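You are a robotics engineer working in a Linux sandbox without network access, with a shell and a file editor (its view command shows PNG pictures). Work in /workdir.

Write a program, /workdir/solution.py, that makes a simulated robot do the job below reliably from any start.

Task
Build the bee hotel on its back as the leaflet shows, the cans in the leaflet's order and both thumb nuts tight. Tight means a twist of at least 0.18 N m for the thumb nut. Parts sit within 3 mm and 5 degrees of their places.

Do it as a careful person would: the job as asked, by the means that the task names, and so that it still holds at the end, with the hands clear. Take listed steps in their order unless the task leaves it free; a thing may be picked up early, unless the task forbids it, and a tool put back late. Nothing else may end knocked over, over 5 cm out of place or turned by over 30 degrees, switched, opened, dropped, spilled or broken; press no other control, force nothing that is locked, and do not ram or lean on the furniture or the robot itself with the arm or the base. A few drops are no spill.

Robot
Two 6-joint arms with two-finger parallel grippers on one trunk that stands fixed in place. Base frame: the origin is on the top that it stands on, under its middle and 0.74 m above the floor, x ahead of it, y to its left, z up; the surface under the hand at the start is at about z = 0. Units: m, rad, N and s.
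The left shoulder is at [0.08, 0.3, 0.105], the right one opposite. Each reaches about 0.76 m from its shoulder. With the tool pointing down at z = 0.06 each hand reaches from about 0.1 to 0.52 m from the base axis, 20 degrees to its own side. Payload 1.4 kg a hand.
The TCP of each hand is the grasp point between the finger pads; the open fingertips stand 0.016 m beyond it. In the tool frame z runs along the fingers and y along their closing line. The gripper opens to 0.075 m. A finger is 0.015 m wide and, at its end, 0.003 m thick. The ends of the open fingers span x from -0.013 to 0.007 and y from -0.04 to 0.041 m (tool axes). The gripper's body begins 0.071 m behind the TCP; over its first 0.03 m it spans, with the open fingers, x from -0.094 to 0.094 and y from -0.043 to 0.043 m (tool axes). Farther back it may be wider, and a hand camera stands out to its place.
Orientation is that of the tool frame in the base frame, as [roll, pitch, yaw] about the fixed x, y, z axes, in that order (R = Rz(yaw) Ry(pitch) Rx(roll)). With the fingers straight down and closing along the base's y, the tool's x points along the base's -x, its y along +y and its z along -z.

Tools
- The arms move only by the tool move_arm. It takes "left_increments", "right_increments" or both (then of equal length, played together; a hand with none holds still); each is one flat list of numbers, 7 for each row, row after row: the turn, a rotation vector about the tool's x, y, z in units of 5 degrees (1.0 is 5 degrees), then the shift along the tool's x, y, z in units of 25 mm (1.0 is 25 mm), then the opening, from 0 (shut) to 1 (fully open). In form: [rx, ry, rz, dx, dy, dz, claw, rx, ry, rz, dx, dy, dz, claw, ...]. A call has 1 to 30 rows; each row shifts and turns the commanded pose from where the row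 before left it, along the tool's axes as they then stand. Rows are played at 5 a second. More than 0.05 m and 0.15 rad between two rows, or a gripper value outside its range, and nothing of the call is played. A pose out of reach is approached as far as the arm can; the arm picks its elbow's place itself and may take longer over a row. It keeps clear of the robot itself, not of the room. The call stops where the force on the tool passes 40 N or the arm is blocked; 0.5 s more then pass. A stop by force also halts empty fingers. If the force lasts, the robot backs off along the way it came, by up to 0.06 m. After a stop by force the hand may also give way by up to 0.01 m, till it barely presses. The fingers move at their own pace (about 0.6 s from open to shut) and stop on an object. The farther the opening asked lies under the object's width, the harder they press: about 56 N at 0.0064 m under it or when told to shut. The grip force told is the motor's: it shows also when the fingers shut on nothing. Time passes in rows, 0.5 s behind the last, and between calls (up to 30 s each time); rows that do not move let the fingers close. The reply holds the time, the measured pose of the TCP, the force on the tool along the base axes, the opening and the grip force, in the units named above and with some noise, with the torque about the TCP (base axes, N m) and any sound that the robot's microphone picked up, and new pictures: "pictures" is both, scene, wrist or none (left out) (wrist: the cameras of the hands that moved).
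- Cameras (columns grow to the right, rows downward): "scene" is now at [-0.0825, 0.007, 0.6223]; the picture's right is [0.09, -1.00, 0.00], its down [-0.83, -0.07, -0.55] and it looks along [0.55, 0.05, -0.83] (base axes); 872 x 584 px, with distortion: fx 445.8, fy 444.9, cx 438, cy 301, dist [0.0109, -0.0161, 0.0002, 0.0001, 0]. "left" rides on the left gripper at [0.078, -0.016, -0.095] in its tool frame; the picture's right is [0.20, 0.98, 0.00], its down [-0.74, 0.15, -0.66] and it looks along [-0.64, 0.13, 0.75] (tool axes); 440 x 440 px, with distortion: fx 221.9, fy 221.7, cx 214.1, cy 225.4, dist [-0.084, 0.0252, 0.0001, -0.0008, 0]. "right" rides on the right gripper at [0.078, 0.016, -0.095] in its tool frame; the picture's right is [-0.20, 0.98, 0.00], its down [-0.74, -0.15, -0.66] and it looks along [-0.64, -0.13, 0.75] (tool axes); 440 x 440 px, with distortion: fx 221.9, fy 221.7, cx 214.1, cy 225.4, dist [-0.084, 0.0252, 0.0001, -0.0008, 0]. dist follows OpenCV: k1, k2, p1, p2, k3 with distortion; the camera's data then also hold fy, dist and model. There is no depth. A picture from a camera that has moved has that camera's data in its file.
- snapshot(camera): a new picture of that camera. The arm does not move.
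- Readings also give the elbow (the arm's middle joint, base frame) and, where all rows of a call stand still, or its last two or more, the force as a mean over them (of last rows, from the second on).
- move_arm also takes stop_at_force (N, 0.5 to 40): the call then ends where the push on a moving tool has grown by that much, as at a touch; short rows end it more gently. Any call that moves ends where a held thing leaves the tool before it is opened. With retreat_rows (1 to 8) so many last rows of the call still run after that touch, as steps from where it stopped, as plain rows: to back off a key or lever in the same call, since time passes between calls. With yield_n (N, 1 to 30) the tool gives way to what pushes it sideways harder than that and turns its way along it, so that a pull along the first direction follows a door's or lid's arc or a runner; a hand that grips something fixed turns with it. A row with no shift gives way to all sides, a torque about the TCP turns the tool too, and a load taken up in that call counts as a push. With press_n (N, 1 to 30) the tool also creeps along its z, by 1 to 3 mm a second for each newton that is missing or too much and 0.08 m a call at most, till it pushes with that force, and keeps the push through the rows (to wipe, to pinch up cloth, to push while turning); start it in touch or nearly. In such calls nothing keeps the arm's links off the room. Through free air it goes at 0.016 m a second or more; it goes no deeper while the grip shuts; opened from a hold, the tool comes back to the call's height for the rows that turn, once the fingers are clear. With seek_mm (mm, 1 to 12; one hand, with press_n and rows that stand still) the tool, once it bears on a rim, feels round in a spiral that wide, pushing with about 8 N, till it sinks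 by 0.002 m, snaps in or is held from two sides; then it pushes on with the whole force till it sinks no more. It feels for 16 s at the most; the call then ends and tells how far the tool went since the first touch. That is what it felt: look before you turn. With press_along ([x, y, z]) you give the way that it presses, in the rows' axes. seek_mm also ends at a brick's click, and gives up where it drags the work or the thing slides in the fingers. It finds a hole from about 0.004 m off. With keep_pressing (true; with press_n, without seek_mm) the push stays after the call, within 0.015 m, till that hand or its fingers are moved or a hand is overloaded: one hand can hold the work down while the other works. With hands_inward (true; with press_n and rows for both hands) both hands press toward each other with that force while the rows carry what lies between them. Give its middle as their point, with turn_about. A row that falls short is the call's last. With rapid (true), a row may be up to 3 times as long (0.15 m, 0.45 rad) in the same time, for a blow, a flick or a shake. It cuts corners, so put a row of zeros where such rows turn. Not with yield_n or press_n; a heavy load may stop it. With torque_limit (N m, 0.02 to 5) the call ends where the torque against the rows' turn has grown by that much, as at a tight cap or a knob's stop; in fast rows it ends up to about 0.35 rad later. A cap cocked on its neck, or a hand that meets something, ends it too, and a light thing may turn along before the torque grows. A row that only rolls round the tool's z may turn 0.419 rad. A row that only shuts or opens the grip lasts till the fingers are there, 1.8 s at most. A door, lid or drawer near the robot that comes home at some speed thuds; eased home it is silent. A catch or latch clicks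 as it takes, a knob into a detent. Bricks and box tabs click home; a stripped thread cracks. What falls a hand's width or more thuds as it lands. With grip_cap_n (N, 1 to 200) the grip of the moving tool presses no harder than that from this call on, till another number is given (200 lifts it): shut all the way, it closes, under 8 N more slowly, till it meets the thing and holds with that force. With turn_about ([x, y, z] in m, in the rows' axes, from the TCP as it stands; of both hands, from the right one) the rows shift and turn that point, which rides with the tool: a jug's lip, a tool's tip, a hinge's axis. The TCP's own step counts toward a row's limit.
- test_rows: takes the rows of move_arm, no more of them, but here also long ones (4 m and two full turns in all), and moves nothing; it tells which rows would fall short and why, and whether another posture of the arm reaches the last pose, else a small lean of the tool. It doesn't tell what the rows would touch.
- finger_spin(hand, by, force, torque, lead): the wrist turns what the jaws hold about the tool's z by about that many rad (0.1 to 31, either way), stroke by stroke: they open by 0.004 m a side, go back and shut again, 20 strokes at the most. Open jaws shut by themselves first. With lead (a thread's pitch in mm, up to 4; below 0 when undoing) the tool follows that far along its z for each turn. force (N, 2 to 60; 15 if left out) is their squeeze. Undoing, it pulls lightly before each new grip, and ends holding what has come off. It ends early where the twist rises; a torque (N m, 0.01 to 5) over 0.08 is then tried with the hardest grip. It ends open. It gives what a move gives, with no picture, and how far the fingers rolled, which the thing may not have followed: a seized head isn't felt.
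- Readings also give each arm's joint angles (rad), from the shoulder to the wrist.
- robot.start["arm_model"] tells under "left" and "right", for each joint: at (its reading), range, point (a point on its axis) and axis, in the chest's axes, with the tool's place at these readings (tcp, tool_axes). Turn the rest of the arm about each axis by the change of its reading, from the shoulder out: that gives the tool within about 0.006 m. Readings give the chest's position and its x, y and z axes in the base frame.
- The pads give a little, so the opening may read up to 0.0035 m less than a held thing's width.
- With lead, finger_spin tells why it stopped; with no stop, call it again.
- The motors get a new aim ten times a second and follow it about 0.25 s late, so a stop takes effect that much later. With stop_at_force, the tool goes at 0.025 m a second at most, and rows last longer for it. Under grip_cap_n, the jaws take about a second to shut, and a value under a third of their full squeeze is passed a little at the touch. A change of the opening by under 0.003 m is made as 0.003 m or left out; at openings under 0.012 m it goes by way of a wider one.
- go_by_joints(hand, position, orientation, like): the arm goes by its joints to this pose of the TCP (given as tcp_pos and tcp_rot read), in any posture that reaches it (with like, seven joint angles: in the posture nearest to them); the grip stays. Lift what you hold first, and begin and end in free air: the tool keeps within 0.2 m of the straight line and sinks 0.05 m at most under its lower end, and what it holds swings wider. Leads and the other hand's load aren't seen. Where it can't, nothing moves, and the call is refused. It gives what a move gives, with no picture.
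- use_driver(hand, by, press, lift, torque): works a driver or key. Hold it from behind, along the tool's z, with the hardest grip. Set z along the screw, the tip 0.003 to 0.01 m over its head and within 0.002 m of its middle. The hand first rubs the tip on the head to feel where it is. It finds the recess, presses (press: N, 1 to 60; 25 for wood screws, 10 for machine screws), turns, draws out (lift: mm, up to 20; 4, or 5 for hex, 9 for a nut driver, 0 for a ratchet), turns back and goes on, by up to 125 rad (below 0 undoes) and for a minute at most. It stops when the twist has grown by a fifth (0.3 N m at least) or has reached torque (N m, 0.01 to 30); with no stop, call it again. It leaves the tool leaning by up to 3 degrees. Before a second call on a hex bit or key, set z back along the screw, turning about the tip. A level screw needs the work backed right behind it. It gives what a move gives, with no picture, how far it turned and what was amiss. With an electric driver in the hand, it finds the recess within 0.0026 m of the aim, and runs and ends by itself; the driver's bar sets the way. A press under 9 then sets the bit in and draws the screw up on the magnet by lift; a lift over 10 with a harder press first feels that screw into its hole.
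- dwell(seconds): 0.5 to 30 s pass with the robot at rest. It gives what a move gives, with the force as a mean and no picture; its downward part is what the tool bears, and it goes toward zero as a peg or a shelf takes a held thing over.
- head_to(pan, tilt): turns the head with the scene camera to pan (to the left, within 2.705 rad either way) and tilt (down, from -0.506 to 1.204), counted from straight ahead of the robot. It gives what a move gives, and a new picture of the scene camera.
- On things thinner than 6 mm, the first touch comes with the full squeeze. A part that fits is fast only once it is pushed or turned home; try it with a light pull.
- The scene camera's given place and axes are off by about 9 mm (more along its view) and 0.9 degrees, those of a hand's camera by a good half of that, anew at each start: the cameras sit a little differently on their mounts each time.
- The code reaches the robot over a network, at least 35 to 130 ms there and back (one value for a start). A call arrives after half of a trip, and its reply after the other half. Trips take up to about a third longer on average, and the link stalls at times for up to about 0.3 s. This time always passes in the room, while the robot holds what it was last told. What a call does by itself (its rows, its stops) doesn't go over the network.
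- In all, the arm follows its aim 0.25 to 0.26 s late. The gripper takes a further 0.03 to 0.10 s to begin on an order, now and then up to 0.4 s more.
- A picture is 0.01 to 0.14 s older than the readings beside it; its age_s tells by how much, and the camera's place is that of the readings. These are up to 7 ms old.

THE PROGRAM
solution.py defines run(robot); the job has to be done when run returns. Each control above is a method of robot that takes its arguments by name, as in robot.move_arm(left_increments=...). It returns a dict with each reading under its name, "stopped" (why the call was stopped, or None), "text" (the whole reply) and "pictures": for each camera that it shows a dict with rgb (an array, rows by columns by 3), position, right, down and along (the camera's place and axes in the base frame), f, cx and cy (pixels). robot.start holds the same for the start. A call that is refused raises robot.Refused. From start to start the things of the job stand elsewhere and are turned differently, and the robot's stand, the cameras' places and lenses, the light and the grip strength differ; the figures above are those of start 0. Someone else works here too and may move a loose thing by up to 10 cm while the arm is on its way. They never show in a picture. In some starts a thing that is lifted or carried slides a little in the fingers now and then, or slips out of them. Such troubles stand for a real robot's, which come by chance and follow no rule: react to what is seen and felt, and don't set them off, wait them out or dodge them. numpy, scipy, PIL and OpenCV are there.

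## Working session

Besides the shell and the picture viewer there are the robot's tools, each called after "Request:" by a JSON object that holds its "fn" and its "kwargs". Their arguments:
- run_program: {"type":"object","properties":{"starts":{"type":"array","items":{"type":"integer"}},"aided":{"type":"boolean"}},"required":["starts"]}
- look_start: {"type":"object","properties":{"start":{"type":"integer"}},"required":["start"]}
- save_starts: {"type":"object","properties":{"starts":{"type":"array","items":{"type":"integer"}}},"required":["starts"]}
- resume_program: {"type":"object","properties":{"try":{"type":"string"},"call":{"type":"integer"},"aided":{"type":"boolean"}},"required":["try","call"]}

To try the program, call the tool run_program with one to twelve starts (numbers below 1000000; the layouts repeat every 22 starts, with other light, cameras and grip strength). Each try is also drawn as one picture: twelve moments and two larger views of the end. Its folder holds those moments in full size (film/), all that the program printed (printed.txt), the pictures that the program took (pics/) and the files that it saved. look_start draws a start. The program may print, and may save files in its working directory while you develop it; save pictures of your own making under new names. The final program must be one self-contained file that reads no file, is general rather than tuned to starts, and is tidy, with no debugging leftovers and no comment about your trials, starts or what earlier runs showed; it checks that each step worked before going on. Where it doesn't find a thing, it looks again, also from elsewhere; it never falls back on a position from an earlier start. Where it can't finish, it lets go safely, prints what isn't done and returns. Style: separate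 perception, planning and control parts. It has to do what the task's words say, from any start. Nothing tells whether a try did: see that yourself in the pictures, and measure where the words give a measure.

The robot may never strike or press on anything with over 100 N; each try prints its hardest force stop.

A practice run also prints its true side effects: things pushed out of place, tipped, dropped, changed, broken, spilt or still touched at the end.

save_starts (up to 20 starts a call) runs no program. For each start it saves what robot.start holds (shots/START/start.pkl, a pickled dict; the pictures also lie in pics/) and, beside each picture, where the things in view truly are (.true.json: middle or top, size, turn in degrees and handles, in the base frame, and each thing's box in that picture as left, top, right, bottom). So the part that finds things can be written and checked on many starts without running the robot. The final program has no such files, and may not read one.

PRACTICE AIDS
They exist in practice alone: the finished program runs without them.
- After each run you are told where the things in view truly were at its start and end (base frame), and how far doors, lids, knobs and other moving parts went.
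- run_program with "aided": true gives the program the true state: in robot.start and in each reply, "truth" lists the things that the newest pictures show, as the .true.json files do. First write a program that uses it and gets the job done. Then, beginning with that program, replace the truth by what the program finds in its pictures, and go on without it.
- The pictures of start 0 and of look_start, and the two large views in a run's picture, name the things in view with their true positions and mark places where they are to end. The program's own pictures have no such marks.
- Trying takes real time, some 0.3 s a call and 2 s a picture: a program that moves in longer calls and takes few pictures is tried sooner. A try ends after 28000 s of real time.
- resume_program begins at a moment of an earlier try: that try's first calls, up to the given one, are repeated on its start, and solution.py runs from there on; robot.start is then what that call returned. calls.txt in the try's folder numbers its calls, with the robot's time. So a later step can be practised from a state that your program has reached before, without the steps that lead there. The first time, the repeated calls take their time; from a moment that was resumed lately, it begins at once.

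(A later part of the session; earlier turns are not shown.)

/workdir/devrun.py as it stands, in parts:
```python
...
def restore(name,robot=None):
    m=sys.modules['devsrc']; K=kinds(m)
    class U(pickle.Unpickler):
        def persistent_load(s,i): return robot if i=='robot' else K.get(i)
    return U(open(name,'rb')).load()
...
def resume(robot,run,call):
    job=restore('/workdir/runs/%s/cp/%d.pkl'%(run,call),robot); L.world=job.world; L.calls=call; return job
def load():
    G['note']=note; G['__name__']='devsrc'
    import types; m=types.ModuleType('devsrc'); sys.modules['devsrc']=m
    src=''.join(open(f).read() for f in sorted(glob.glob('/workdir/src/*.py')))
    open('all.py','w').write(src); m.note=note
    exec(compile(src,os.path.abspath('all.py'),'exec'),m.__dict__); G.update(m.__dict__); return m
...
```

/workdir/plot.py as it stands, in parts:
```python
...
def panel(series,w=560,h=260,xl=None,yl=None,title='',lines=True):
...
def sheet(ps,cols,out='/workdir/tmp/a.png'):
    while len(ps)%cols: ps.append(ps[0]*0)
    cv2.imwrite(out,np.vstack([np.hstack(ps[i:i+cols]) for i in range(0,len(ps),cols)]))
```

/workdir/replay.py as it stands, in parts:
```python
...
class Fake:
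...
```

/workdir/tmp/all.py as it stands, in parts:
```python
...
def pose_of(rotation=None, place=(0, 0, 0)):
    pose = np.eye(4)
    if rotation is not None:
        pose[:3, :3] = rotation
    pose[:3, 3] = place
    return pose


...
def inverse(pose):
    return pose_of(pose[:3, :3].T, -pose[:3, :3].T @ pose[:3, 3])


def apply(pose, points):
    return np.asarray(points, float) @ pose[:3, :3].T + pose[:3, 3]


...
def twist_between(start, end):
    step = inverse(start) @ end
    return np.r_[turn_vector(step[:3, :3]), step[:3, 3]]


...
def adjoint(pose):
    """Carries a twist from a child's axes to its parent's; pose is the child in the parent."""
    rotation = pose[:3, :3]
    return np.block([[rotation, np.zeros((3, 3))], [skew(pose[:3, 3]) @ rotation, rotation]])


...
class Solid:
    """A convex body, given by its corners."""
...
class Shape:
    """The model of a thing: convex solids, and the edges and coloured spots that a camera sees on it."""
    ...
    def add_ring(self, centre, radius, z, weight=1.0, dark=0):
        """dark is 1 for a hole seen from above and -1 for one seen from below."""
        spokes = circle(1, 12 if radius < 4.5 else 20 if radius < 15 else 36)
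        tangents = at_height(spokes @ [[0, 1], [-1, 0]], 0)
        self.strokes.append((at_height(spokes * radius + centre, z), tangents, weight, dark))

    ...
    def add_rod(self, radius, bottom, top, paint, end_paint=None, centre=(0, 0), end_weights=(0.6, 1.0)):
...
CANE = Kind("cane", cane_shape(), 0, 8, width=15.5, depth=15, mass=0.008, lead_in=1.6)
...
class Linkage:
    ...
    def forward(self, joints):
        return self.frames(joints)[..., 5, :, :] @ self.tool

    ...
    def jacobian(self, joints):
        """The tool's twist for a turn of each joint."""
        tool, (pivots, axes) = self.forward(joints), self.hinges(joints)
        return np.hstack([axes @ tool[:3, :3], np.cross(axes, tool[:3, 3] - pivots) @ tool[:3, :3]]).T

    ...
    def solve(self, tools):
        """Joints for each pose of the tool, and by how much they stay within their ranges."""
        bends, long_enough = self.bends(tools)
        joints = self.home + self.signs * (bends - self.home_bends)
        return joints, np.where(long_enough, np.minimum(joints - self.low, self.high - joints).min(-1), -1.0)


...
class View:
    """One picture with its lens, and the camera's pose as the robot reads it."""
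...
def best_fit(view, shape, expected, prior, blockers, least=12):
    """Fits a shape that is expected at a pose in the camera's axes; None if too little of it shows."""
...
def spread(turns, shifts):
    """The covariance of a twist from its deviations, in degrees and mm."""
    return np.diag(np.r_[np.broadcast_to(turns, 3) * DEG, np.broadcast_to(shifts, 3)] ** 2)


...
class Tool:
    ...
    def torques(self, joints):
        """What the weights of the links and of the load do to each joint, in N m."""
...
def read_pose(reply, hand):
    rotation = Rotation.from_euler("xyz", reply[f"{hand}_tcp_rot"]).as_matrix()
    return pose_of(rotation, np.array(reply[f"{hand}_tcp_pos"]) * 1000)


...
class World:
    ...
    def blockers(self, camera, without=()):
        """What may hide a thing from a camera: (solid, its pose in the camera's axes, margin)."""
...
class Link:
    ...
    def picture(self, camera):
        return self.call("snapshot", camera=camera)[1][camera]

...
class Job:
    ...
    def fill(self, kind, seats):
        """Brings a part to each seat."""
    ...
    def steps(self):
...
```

View /workdir/tmp/a.png

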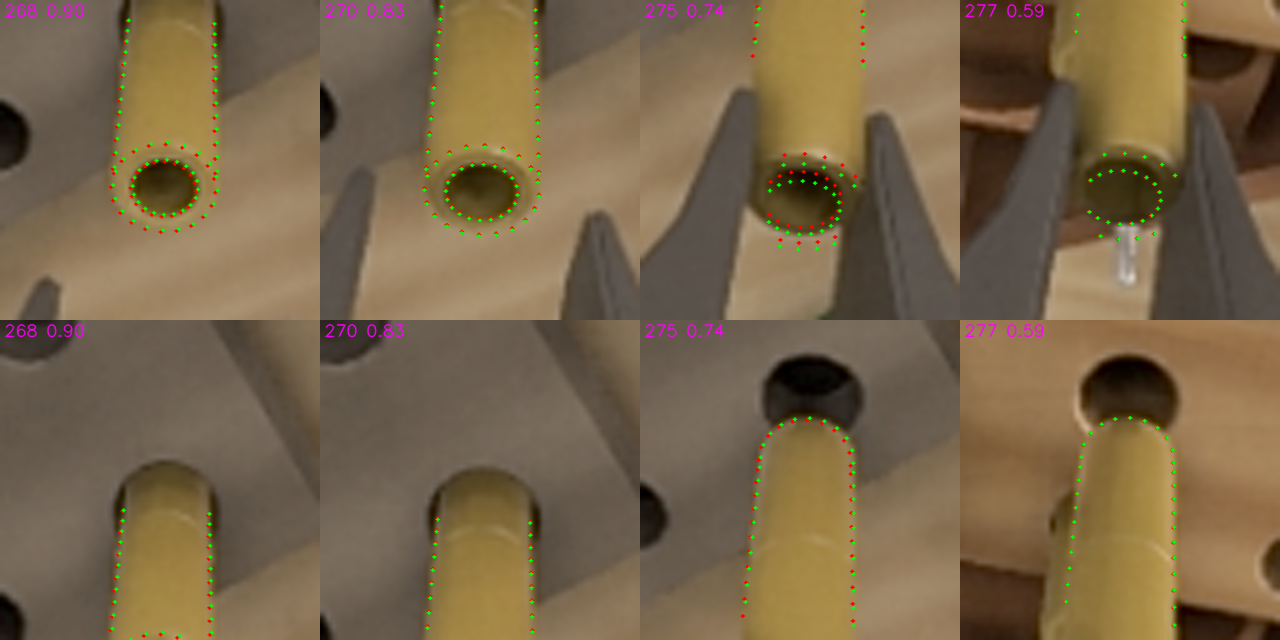

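```bash
cd /workdir; python3 - <<'EOF'
s=open('devrun.py').read()
s=s.replace("def load():","def load(path=None):").replace("    open('all.py','w').write(src)","    if path: src=open(path).read()\n    open('all.py','w').write(src)")
open('devrun.py','w').write(s)
EOF
cat >> replay.py <<'EOF'
def rerun(run,hook,stop=1e9):
    "replays a whole run with its own code; hook(m,job,robot,what,*a) sees every note"
    os.chdir('/workdir/tmp'); open('log.txt','w').close(); m=devrun.load(f'/workdir/runs/{run}/all.py')
    call=min(int(f[:-4]) for f in os.listdir(f'/workdir/runs/{run}/cp'))
    rb=Fake(run,call,stop); job=devrun.resume(rb,run,call); m.note=lambda *a: hook(m,job,rb,*a); m.print=lambda *a:None
    try:
        for kind,seats in job.steps(): job.fill(kind,seats)
    except (End,m.Stuck) as e: print(run,'ended',rb.n,e)
    return m,job
EOF
cat > an25.py <<'EOF'
from replay import *
data=[]
for run in sys.argv[1:]:
    ref={}
    def hook(m,job,rb,what,*a):
        if isinstance(what,m.Thing) and len(a)==3 and isinstance(what.parent,m.Tool) and a[0].camera!='scene':
            view,fit,exp=a; 
            if ref.get('part') is not what or ref['n']<rb.n-30: ref.update(part=what,exp=exp,k=0,local=what.local)
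            ref['n']=rb.n
            if ref['k']<3: data.append(dict(run=run,n=rb.n,kind=what.kind.name,cam=view.camera,pic=rb.pics[rb.n-1],exp=ref['exp'],k=ref['k'],local=ref['local'],bl=[(s.corners,p,g) for s,p,g in job.world.blockers(view.camera,[what]) if np.linalg.norm(m.apply(p,s.centre))<s.radius+230]))
            ref['k']+=1
    rerun(run,hook)
pickle.dump(data,open('/workdir/tmp/held.pkl','wb')); print(len(data))
EOF
python3 an25.py 014_start6 014_start1 014_start7
cat > an26.py <<'EOF'
from replay import *
os.chdir('/workdir/tmp'); m=devrun.load(); D=[d for d in pickle.load(open('held.pkl','rb')) if d['kind']=='cane']
for d in D: d['v']=m.View(d['cam'],picture(d['pic'])); d['b']=[(m.Solid(c),p,g) for c,p,g in d['bl']]
def shape(ro,zo,wo,ri,wi,dark):
    s=m.Shape(); s.add_rod(7.75,1,72,'bamboo',end_weights=(1,0)); s.add_ring((0,0),ro,zo,wo)
    if wi: s.add_ring((0,0),ri,72,wi,dark)
    return s
for name,s in [('old',m.CANE.shape)]+[(a,shape(*a)) for a in [(7.35,71.6,1,4.85,.6,1),(7.75,71,1,4.85,.6,1),(7.35,71.6,1,4.85,.3,1),(7.35,71.6,1,4.85,0,1),(7.1,72,1,4.85,.3,1),(7.75,71.3,1,4.85,.3,1)]]:
    R=[]
    for d in D:
        P=m.adjoint(m.inverse(d['local'])@m.pose_of(None,10*m.UP)); tight=P@m.spread((.3,1.2,.3),(.6,.5,.4))@P.T+m.PICTURE_FLOOR
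        f=m.best_fit(d['v'],s,d['exp'],tight,d['b']); g=m.best_fit(d['v'],s,d['exp'],tight+9*P@m.spread((.3,3,.3),(2,.3,2))@P.T,d['b'])
        t=np.linalg.solve(P,m.twist_between(d['exp'],f.pose)); u=np.linalg.solve(P,m.twist_between(d['exp'],g.pose))
        R.append([f.score,np.degrees(t[1]),t[3],t[5],g.score-f.score,np.degrees(u[1]),u[3],u[5]])
    R=np.array(R); print(name,len(R),'\n  mean',R.mean(0),'\n  sd  ',R.std(0),'gain top',np.sort(R[:,4])[-4:],'min score',np.sort(R[:,0])[:3])
EOF
python3 an26.py
```

```text
014_start6 ended 483 the fingers have missed the cane
014_start1 ended 415 the frame has moved
014_start7 ended 436 the frame has moved
96
old 66 
  mean [ 0.63 -0.1   0.06 -0.04  0.08 -0.64  0.84 -2.24] 
  sd   [0.08 0.7  0.37 0.17 0.05 1.97 1.51 2.47] gain top [0.17 0.19 0.19 0.21] min score [0.38 0.5  0.5 ]
(7.35, 71.6, 1, 4.85, 0.6, 1) 66 
  mean [ 0.7  -0.08  0.02 -0.06  0.07 -0.4   0.81 -2.14] 
  sd   [0.08 0.65 0.27 0.13 0.05 2.   1.59 2.58] gain top [0.16 0.16 0.18 0.2 ] min score [0.46 0.57 0.58]
(7.75, 71, 1, 4.85, 0.6, 1) 66 
  mean [ 0.65 -0.07 -0.03 -0.07  0.1   1.01 -0.42 -1.6 ] 
  sd   [0.07 0.66 0.33 0.14 0.05 1.52 1.65 2.36] gain top [0.18 0.19 0.21 0.22] min score [0.42 0.5  0.52]
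(7.35, 71.6, 1, 4.85, 0.3, 1) 66 
  mean [ 0.75 -0.05 -0.01 -0.06  0.07 -0.25  0.72 -1.91] 
  sd   [0.08 0.54 0.19 0.09 0.05 1.57 1.66 2.9 ] gain top [0.16 0.16 0.18 0.2 ] min score [0.5  0.6  0.62]
(7.35, 71.6, 1, 4.85, 0, 1) 66 
  mean [ 0.82 -0.06  0.   -0.05  0.05  0.61  0.16 -2.06] 
  sd   [0.09 0.5  0.14 0.06 0.06 1.41 1.82 3.67] gain top [0.18 0.18 0.2  0.2 ] min score [0.56 0.64 0.65]
(7.1, 72, 1, 4.85, 0.3, 1) 66 
  mean [ 0.7   0.03 -0.05 -0.05  0.05  0.36  0.14 -0.58] 
  sd   [0.06 0.57 0.23 0.12 0.04 2.   2.15 3.27] gain top [0.13 0.14 0.14 0.16] min score [0.54 0.56 0.6 ]
(7.75, 71.3, 1, 4.85, 0.3, 1) 66 
  mean [ 0.69  0.09 -0.12 -0.1   0.1   0.83 -0.21 -1.94] 
  sd   [0.08 0.65 0.38 0.14 0.06 1.07 1.48 2.34] gain top [0.18 0.2  0.21 0.24] min score [0.45 0.53 0.55]
```

```bash
cd /workdir; python3 - <<'EOF'
s=open('an26.py').read()
s=s.replace("def shape(ro,zo,wo,ri,wi,dark):","def shape(r,zb,ro,zo,wo,ri,wi,dark):").replace("s.add_rod(7.75,1,72","s.add_rod(r,zb,72")
s=s[:s.index("for name,s in")]+"for name,s in [(a,shape(*a)) for a in [(7.5,1,7.2,71.6,1,4.85,.25,1),(7.5,.5,7.2,71.6,1,4.85,.25,1),(7.5,.5,7.35,71.7,1,4.85,.25,1),(7.35,.5,7.2,71.6,1,4.85,.25,1),(7.6,1,7.2,71.6,1,4.85,.25,1),(7.5,1.5,7.2,71.6,1,4.85,.25,1)]]:\n"+s[s.index("    R=[]"):]
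open('an26.py','w').write(s)
EOF
python3 an26.py
cat > an27.py <<'EOF'
import re,glob,numpy as np
np.set_printoptions(precision=1,suppress=True)
for run in ('014_start6','014_start1','014_start7'):
    L=open(f'runs/{run}/log.txt').read().split('\n'); F=[];S=[]
    for a,b in zip(L,L[1:]):
        if ' mv ' in a and 'settle' in b and int(a.split()[0])<260:
            F.append(eval(a[a.index(' F ')+3:])); S.append([float(x) for x in b.split()[-2:]])
    F=np.array(F);S=np.array(S); print(run,len(F),'Fz pct',np.percentile(F[:,2],[1,10,50,90,97,100]),'side',np.percentile(S[:,0],[10,50,90,100]),'up',np.percentile(S[:,1],[0,10,50,90,100]))
EOF
python3 an27.py
```

```text
(7.5, 1, 7.2, 71.6, 1, 4.85, 0.25, 1) 66 
  mean [ 0.65  0.54 -0.26 -0.19  0.14 -0.45  2.48 -5.14] 
  sd   [0.09 0.59 0.28 0.12 0.08 1.64 1.54 2.54] gain top [0.28 0.28 0.32 0.35] min score [0.46 0.47 0.48]
(7.5, 0.5, 7.2, 71.6, 1, 4.85, 0.25, 1) 66 
  mean [ 0.64  0.38 -0.31 -0.19  0.14 -0.65  2.47 -5.2 ] 
  sd   [0.1  0.59 0.28 0.12 0.09 1.75 1.57 2.62] gain top [0.29 0.32 0.35 0.35] min score [0.45 0.46 0.46]
(7.5, 0.5, 7.35, 71.7, 1, 4.85, 0.25, 1) 66 
  mean [ 0.61 -0.06  0.06 -0.04  0.12  0.73  2.31 -4.29] 
  sd   [0.08 0.58 0.29 0.13 0.07 3.7  2.1  3.31] gain top [0.23 0.23 0.24 0.24] min score [0.44 0.5  0.5 ]
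(7.35, 0.5, 7.2, 71.6, 1, 4.85, 0.25, 1) 66 
  mean [ 0.57  0.2  -0.14 -0.11  0.16  0.37  3.45 -6.37] 
  sd   [0.08 0.52 0.29 0.11 0.07 3.65 1.94 3.04] gain top [0.27 0.27 0.28 0.32] min score [0.4  0.41 0.44]
(7.6, 1, 7.2, 71.6, 1, 4.85, 0.25, 1) 66 
  mean [ 0.7   0.03  0.07 -0.06  0.12 -0.71  1.89 -3.75] 
  sd   [0.09 0.42 0.18 0.08 0.07 1.7  1.54 2.66] gain top [0.24 0.24 0.26 0.26] min score [0.46 0.49 0.54]
(7.5, 1.5, 7.2, 71.6, 1, 4.85, 0.25, 1) 66 
  mean [ 0.66  0.67 -0.21 -0.18  0.14 -0.39  2.47 -5.07] 
  sd   [0.09 0.69 0.27 0.13 0.08 1.   1.49 2.41] gain top [0.24 0.3  0.31 0.35] min score [0.46 0.48 0.49]
014_start6 50 Fz pct [-2.6 -1.4  0.6  1.3  1.6  3.8] side [0.3 0.7 1.4 2.2] up [-3.6 -2.1 -0.2  2.2  4. ]
014_start1 56 Fz pct [-2.2 -1.6  0.2  1.2  1.5  2.8] side [0.3 0.8 1.8 2.5] up [-5.8 -1.8 -0.   2.5  6.6]
014_start7 46 Fz pct [-3.5 -1.6  0.5  2.1 19.1 22. ] side [ 0.2  0.8  9.6 25.9] up [-31.2  -3.1  -0.1   2.6  29.4]
```

```bash
cd /workdir; sed -i 's/for name,s in \[(a,shape.*/for name,s in [(a,shape(*a)) for a in [(8,1,7.5,71.6,1,4.85,.25,1),(7.9,1,7.4,71.6,1,4.85,.25,1),(8,1,7.35,71.7,1,4.85,.25,1),(8,1,7.7,71.4,1,4.85,.25,1),(7.9,1.5,7.5,71.6,1,4.85,.25,1)]]:/' an26.py; python3 an26.py | grep -v "  sd" ; cat > an28.py <<'EOF'
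from replay import *; from plot import *
os.chdir('/workdir/tmp'); m=devrun.load(); S=[]
for run in sys.argv[1:]:
    rec=pickle.load(open(f'/workdir/runs/{run}/record.pkl','rb')); log=open(f'/workdir/runs/{run}/log.txt').read().split('\n')
    free={int(b.split()[0]) for b in log if ' settle ' in b}
    w=devrun.restore(glob.glob(f'/workdir/runs/{run}/cp/*')[0]).world; R=[]
    for i,(name,a,r) in enumerate(rec):
        if name=='go_by_joints' and i+1 in free and abs(r[a['hand']+'_contact_force'][2])<3.5:
            h=a['hand']; lk=w.tools[h].linkage; prev=next(x[2] for x in rec[i-1::-1] if h+'_tcp_pos' in x[2])
            q0,q1=(lk.solve(m.read_pose(x,h))[0] for x in (prev,r)); c=np.delete(a['like'],2)
            R.append(np.r_[np.degrees(c-q0),np.degrees(q1-q0),h=='left',np.degrees(q1),w.tools[h].torques(q1),r['clock']-prev['clock'],w.tools[h].held is None])
    S.append(np.array(R))
pickle.dump(S,open('nudges.pkl','wb'))
sheet([panel([(R[:,j],R[:,j]-R[:,6+j]) for R in S],520,300,(-3,3),(-1.6,1.6),'J%d: cmd-start vs cmd-end'%j,False) for j in range(6)],3)
EOF
python3 an28.py 014_start6 014_start1 014_start7
```

```text
(8, 1, 7.5, 71.6, 1, 4.85, 0.25, 1) 66 
  mean [ 0.76 -0.27 -0.16 -0.    0.06  0.35 -1.48  1.58] 
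(7.9, 1, 7.4, 71.6, 1, 4.85, 0.25, 1) 66 
  mean [ 0.77 -0.18 -0.1  -0.03  0.05  0.22 -0.59  0.25] 
(8, 1, 7.35, 71.7, 1, 4.85, 0.25, 1) 66 
  mean [ 0.76 -0.27 -0.16 -0.    0.06  0.35 -1.48  1.58] 
(8, 1, 7.7, 71.4, 1, 4.85, 0.25, 1) 66 
  mean [ 0.71 -0.09 -0.3  -0.05  0.09  1.48 -2.09  0.96] 
(7.9, 1.5, 7.5, 71.6, 1, 4.85, 0.25, 1) 66 
  mean [ 0.77  0.02 -0.04 -0.01  0.05  0.48 -0.64  0.5 ] 
```

View /workdir/tmp/a.png

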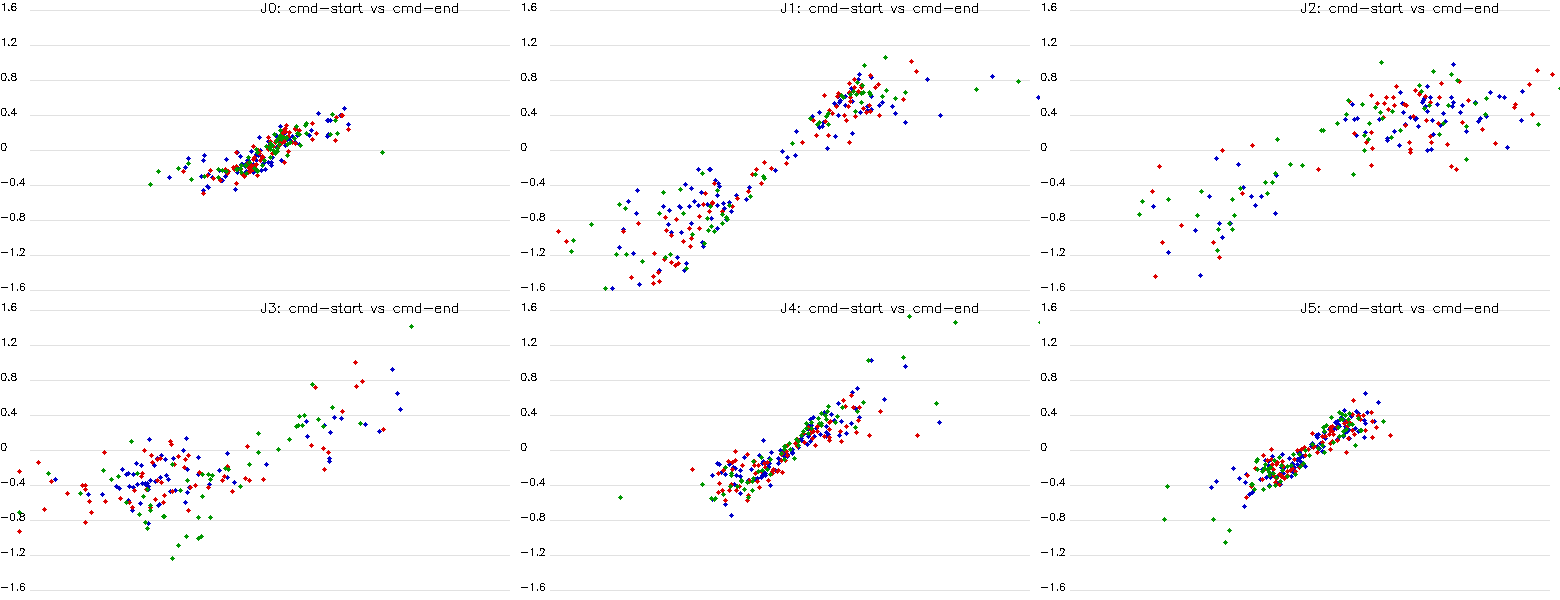

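```bash
cd /workdir; cat > an29.py <<'EOF'
from replay import *; from scipy.optimize import least_squares
os.chdir('/workdir/tmp'); m=devrun.load(); S=pickle.load(open('nudges.pkl','rb')); R=np.vstack(S); run=np.concatenate([[i]*len(s) for i,s in enumerate(S)])
w=devrun.restore(glob.glob(f'/workdir/runs/014_start6/cp/*')[0]).world
c,d,q,T=R[:,:6],R[:,6:12],R[:,13:19],R[:,19:25]; lag=c-d
J=np.array([(w.tools['left' if r[12] else 'right'].linkage.forward(np.radians(r[13:19]))[:3,:3])@(lambda j:j[3:]+np.cross(j[:3].T,[0,0,50]).T)(w.tools['left' if r[12] else 'right'].linkage.jacobian(np.radians(r[13:19]))) for r in R])*m.DEG
print('torques',T.mean(0),T.std(0),'n',len(R),'dt',np.percentile(R[:,25],[5,50,95]))
def fwd(c,F,G,B):
    lo,hi=np.full_like(c,-60),np.full_like(c,60)
    for _ in range(45):
        x=(lo+hi)/2; up=x+F*np.tanh(x/G)+B<c; lo=np.where(up,x,lo); hi=np.where(up,hi,x)
    return x
def ev(name,par,x0):
    def res(p):
        e=fwd(c,*par(p.reshape(-1,6)))-d; return np.r_[e.ravel()/.25,np.einsum('nij,nj->ni',J,e).ravel()/.7,.3*(p-x0.ravel())]
    p=least_squares(res,x0.ravel(),loss='soft_l1',diff_step=1e-3,x_scale=.1).x.reshape(-1,6) if name!='now' else x0
    e=fwd(c,*par(p))-d; E=np.einsum('nij,nj->ni',J,e); print(name,'joint sd',e.std(0),'tip sd',E.std(0),'mad',1.48*np.median(abs(E),0),'side med %.2f'%np.median(np.hypot(E[:,0],E[:,1]))); print(p); return e,E
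F0,G0=np.degrees(m.Arm.FRICTION),np.degrees(m.Arm.GIVE); z=np.zeros(6)+.01
ev('now',lambda p:(p[0],p[1],0),np.array([F0,G0]))
ev('const',lambda p:(p[0],abs(p[1]),p[2]),np.array([F0,G0,z]))
e,E=ev('load',lambda p:(p[0]+p[3]*abs(T),abs(p[1]),p[2]+p[4]*T),np.array([F0,G0,z,z,z]))
for i in range(len(S)): print(e[run==i].mean(0),E[run==i].mean(0),E[run==i].std(0))
print('autocorr',[round(np.corrcoef(E[1:,k],E[:-1,k])[0,1],2) for k in range(3)]); big=abs(d).max(1)>1.2; print('big',big.sum(),E[big].std(0),'small',E[~big].std(0))
EOF
python3 an29.py
```

```text
torques [ 0.    7.34  5.45  0.44  0.01 -0.  ] [0.   2.99 0.23 0.24 0.04 0.  ] n 236 dt [0.8 0.9 1.2]
now joint sd [0.1  0.29 0.31 0.59 0.2  0.13] tip sd [2.58 1.39 2.32] mad [0.95 0.68 1.5 ] side med 0.96
[[0.32 0.66 0.57 0.4  0.36 0.32]
 [0.29 0.1  0.08 0.13 0.16 0.12]]
const joint sd [0.1  0.24 0.3  0.58 0.17 0.12] tip sd [2.57 1.01 1.88] mad [0.65 0.56 1.29] side med 0.71
[[ 0.35  0.91  0.73  0.52  1.67  0.61]
 [ 0.26  0.23  0.41  0.44  1.44  0.48]
 [ 0.   -0.17 -0.18  0.03  0.04 -0.  ]]
load joint sd [0.09 0.2  0.3  0.54 0.15 0.12] tip sd [2.5  0.76 1.35] mad [0.67 0.56 0.93] side med 0.73
[[ 0.31  0.34  1.52  0.13  0.38  0.47]
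 [ 0.21  0.19  0.44  0.35  0.24  0.32]
 [-0.    0.06 -2.31 -0.22  0.07 -0.  ]
 [ 0.01  0.07 -0.13  1.26  3.12  0.83]
 [ 0.01 -0.02  0.38  1.   -2.67  0.8 ]]
[ 0.   -0.03  0.02 -0.08  0.01  0.01] [ 0.31 -0.04  0.02] [3.77 0.74 1.3 ]
[-0.    0.01 -0.04  0.01 -0.04 -0.01] [-0.05 -0.06  0.07] [0.73 0.79 1.36]
[-0.01 -0.02  0.07 -0.08  0.03 -0.01] [ 0.12  0.07 -0.2 ] [1.35 0.75 1.4 ]
autocorr [np.float64(-0.02), np.float64(0.13), np.float64(0.22)]
big 123 [0.94 0.74 1.32] small [3.46 0.78 1.38]
```

```bash
cd /workdir; python3 - <<'EOF'
s=open('an29.py').read()
s=s[:s.index("ev('now'")]+"""e,E=ev('now',lambda p:(p[0],p[1],0),np.array([F0,G0])); ok=(abs(E).max(1)<5)&(abs(e).max(1)<.8); c,d,T,J,run=c[ok],d[ok],T[ok],J[ok],run[ok]
e,E=ev('load',lambda p:(p[0]+p[3]*abs(T)*[0,1,0,1,0,0],abs(p[1]),p[2]),np.array([F0,G0,z,z]))
"""
open('an29.py','w').write(s)
EOF
python3 an29.py | tail -5; grep -A14 "place block" runs/014_start{1,6,7}/log.txt -h | grep " mv \|settle" | cut -c1-150
```

```text
load joint sd [0.09 0.18 0.26 0.24 0.14 0.11] tip sd [0.68 0.55 1.03] mad [0.56 0.53 0.81] side med 0.63
[[ 0.31  0.32  0.64  0.35  0.47  0.31]
 [ 0.2   0.17  0.23  0.21  0.25  0.13]
 [ 0.   -0.07 -0.14 -0.04  0.04  0.01]
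 [ 0.01  0.06  0.01  0.11  0.01  0.01]]
 117  158.2      mv l d [ 27.81  32.63 -57.74  23.04   0.83   6.05] err [ 0.32 -0.12 -1.28  0.26  0.36  0.08] bias [-0.09 -0.09 -0.17  0.17 -0.05 -0.0
 119  159.3      mv l d [ 0.35 -0.65  0.91 -1.49  0.23  0.09] err [ 0.13 -0.54  0.28 -0.43  0.06  0.08] bias [-0.06 -0.43 -0.08 -0.04 -0.04 -0.01] F [
 119  159.3     settle 1.67 -2.63
 120  160.1      mv l d [ 0.13 -0.54  0.28 -0.44  0.07  0.08] err [ 0.18 -0.42 -0.66  0.18  0.09  0.05] bias [-0.03 -0.63 -0.55 -0.   -0.02 -0.  ] F [
 120  160.1     settle 2.47 -5.83
 121  160.9      mv l d [ 0.18 -0.42 -0.72  0.28  0.09  0.05] err [ 0.1  -0.24  0.07 -0.36  0.03  0.04] bias [-0.01 -0.69 -0.54 -0.15 -0.02  0.  ] F [
 121  160.9     settle 2.03 -1.41
 122  161.7      mv l d [ 0.1  -0.24  0.13 -0.46  0.03  0.04] err [ 0.18  0.08 -0.21  0.49  0.03 -0.02] bias [ 0.03 -0.67 -0.58  0.12 -0.01 -0.  ] F [
 111  169.8      mv l d [  61.65  -28.66   18.48   10.22    0.34 -112.86] err [ 0.06  0.02 -0.61  0.4   0.72 -0.36] bias [-0.08 -0.02 -0.25  0.2   0.0
 113  170.9      mv l d [-0.09  0.18  0.65 -1.01  0.63 -0.51] err [ 0.06 -0.42 -0.18  0.11  0.63  0.05] bias [-0.07 -0.22 -0.29  0.22  0.47 -0.04] F [
 113  170.9     settle 1.72 -2.46
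 114  171.7      mv l d [-0.06 -0.53 -0.24  0.21  0.62  0.13] err [-0.02 -0.35 -0.14 -0.21  0.12  0.05] bias [-0.08 -0.35 -0.32  0.17  0.5  -0.03] F [
 114  171.7     settle 2.20 -1.76
 115  172.6      mv l d [-0.06 -0.35 -0.14 -0.31  0.12  0.05] err [-0.11  0.07  0.02  0.18 -0.02 -0.12] bias [-0.1  -0.34 -0.31  0.21  0.49 -0.06] F [
 115  172.6     settle 1.01 0.27
 138  216.5      mv l d [ 80.49  -8.46  -2.24  10.99  -0.67 -95.6 ] err [-0.1  -0.56 -0.23  0.1   0.4  -0.  ] bias [-0.03 -0.02 -0.06 -0.03  0.04 -0.0
 140  217.6      mv l d [-0.67 -0.61  1.12 -1.23  0.58 -0.25] err [ 0.19 -0.67 -0.33  0.16  0.62  0.1 ] bias [ 0.01 -0.49 -0.18  0.    0.47 -0.01] F [
 140  217.6     settle 1.56 -4.46
 141  218.3      mv l d [ 0.52 -0.69 -0.39  0.28  0.59  0.17] err [ 0.03 -0.12 -0.16 -0.12  0.22  0.13] bias [ 0.01 -0.52 -0.21 -0.02  0.52  0.02] F [
```

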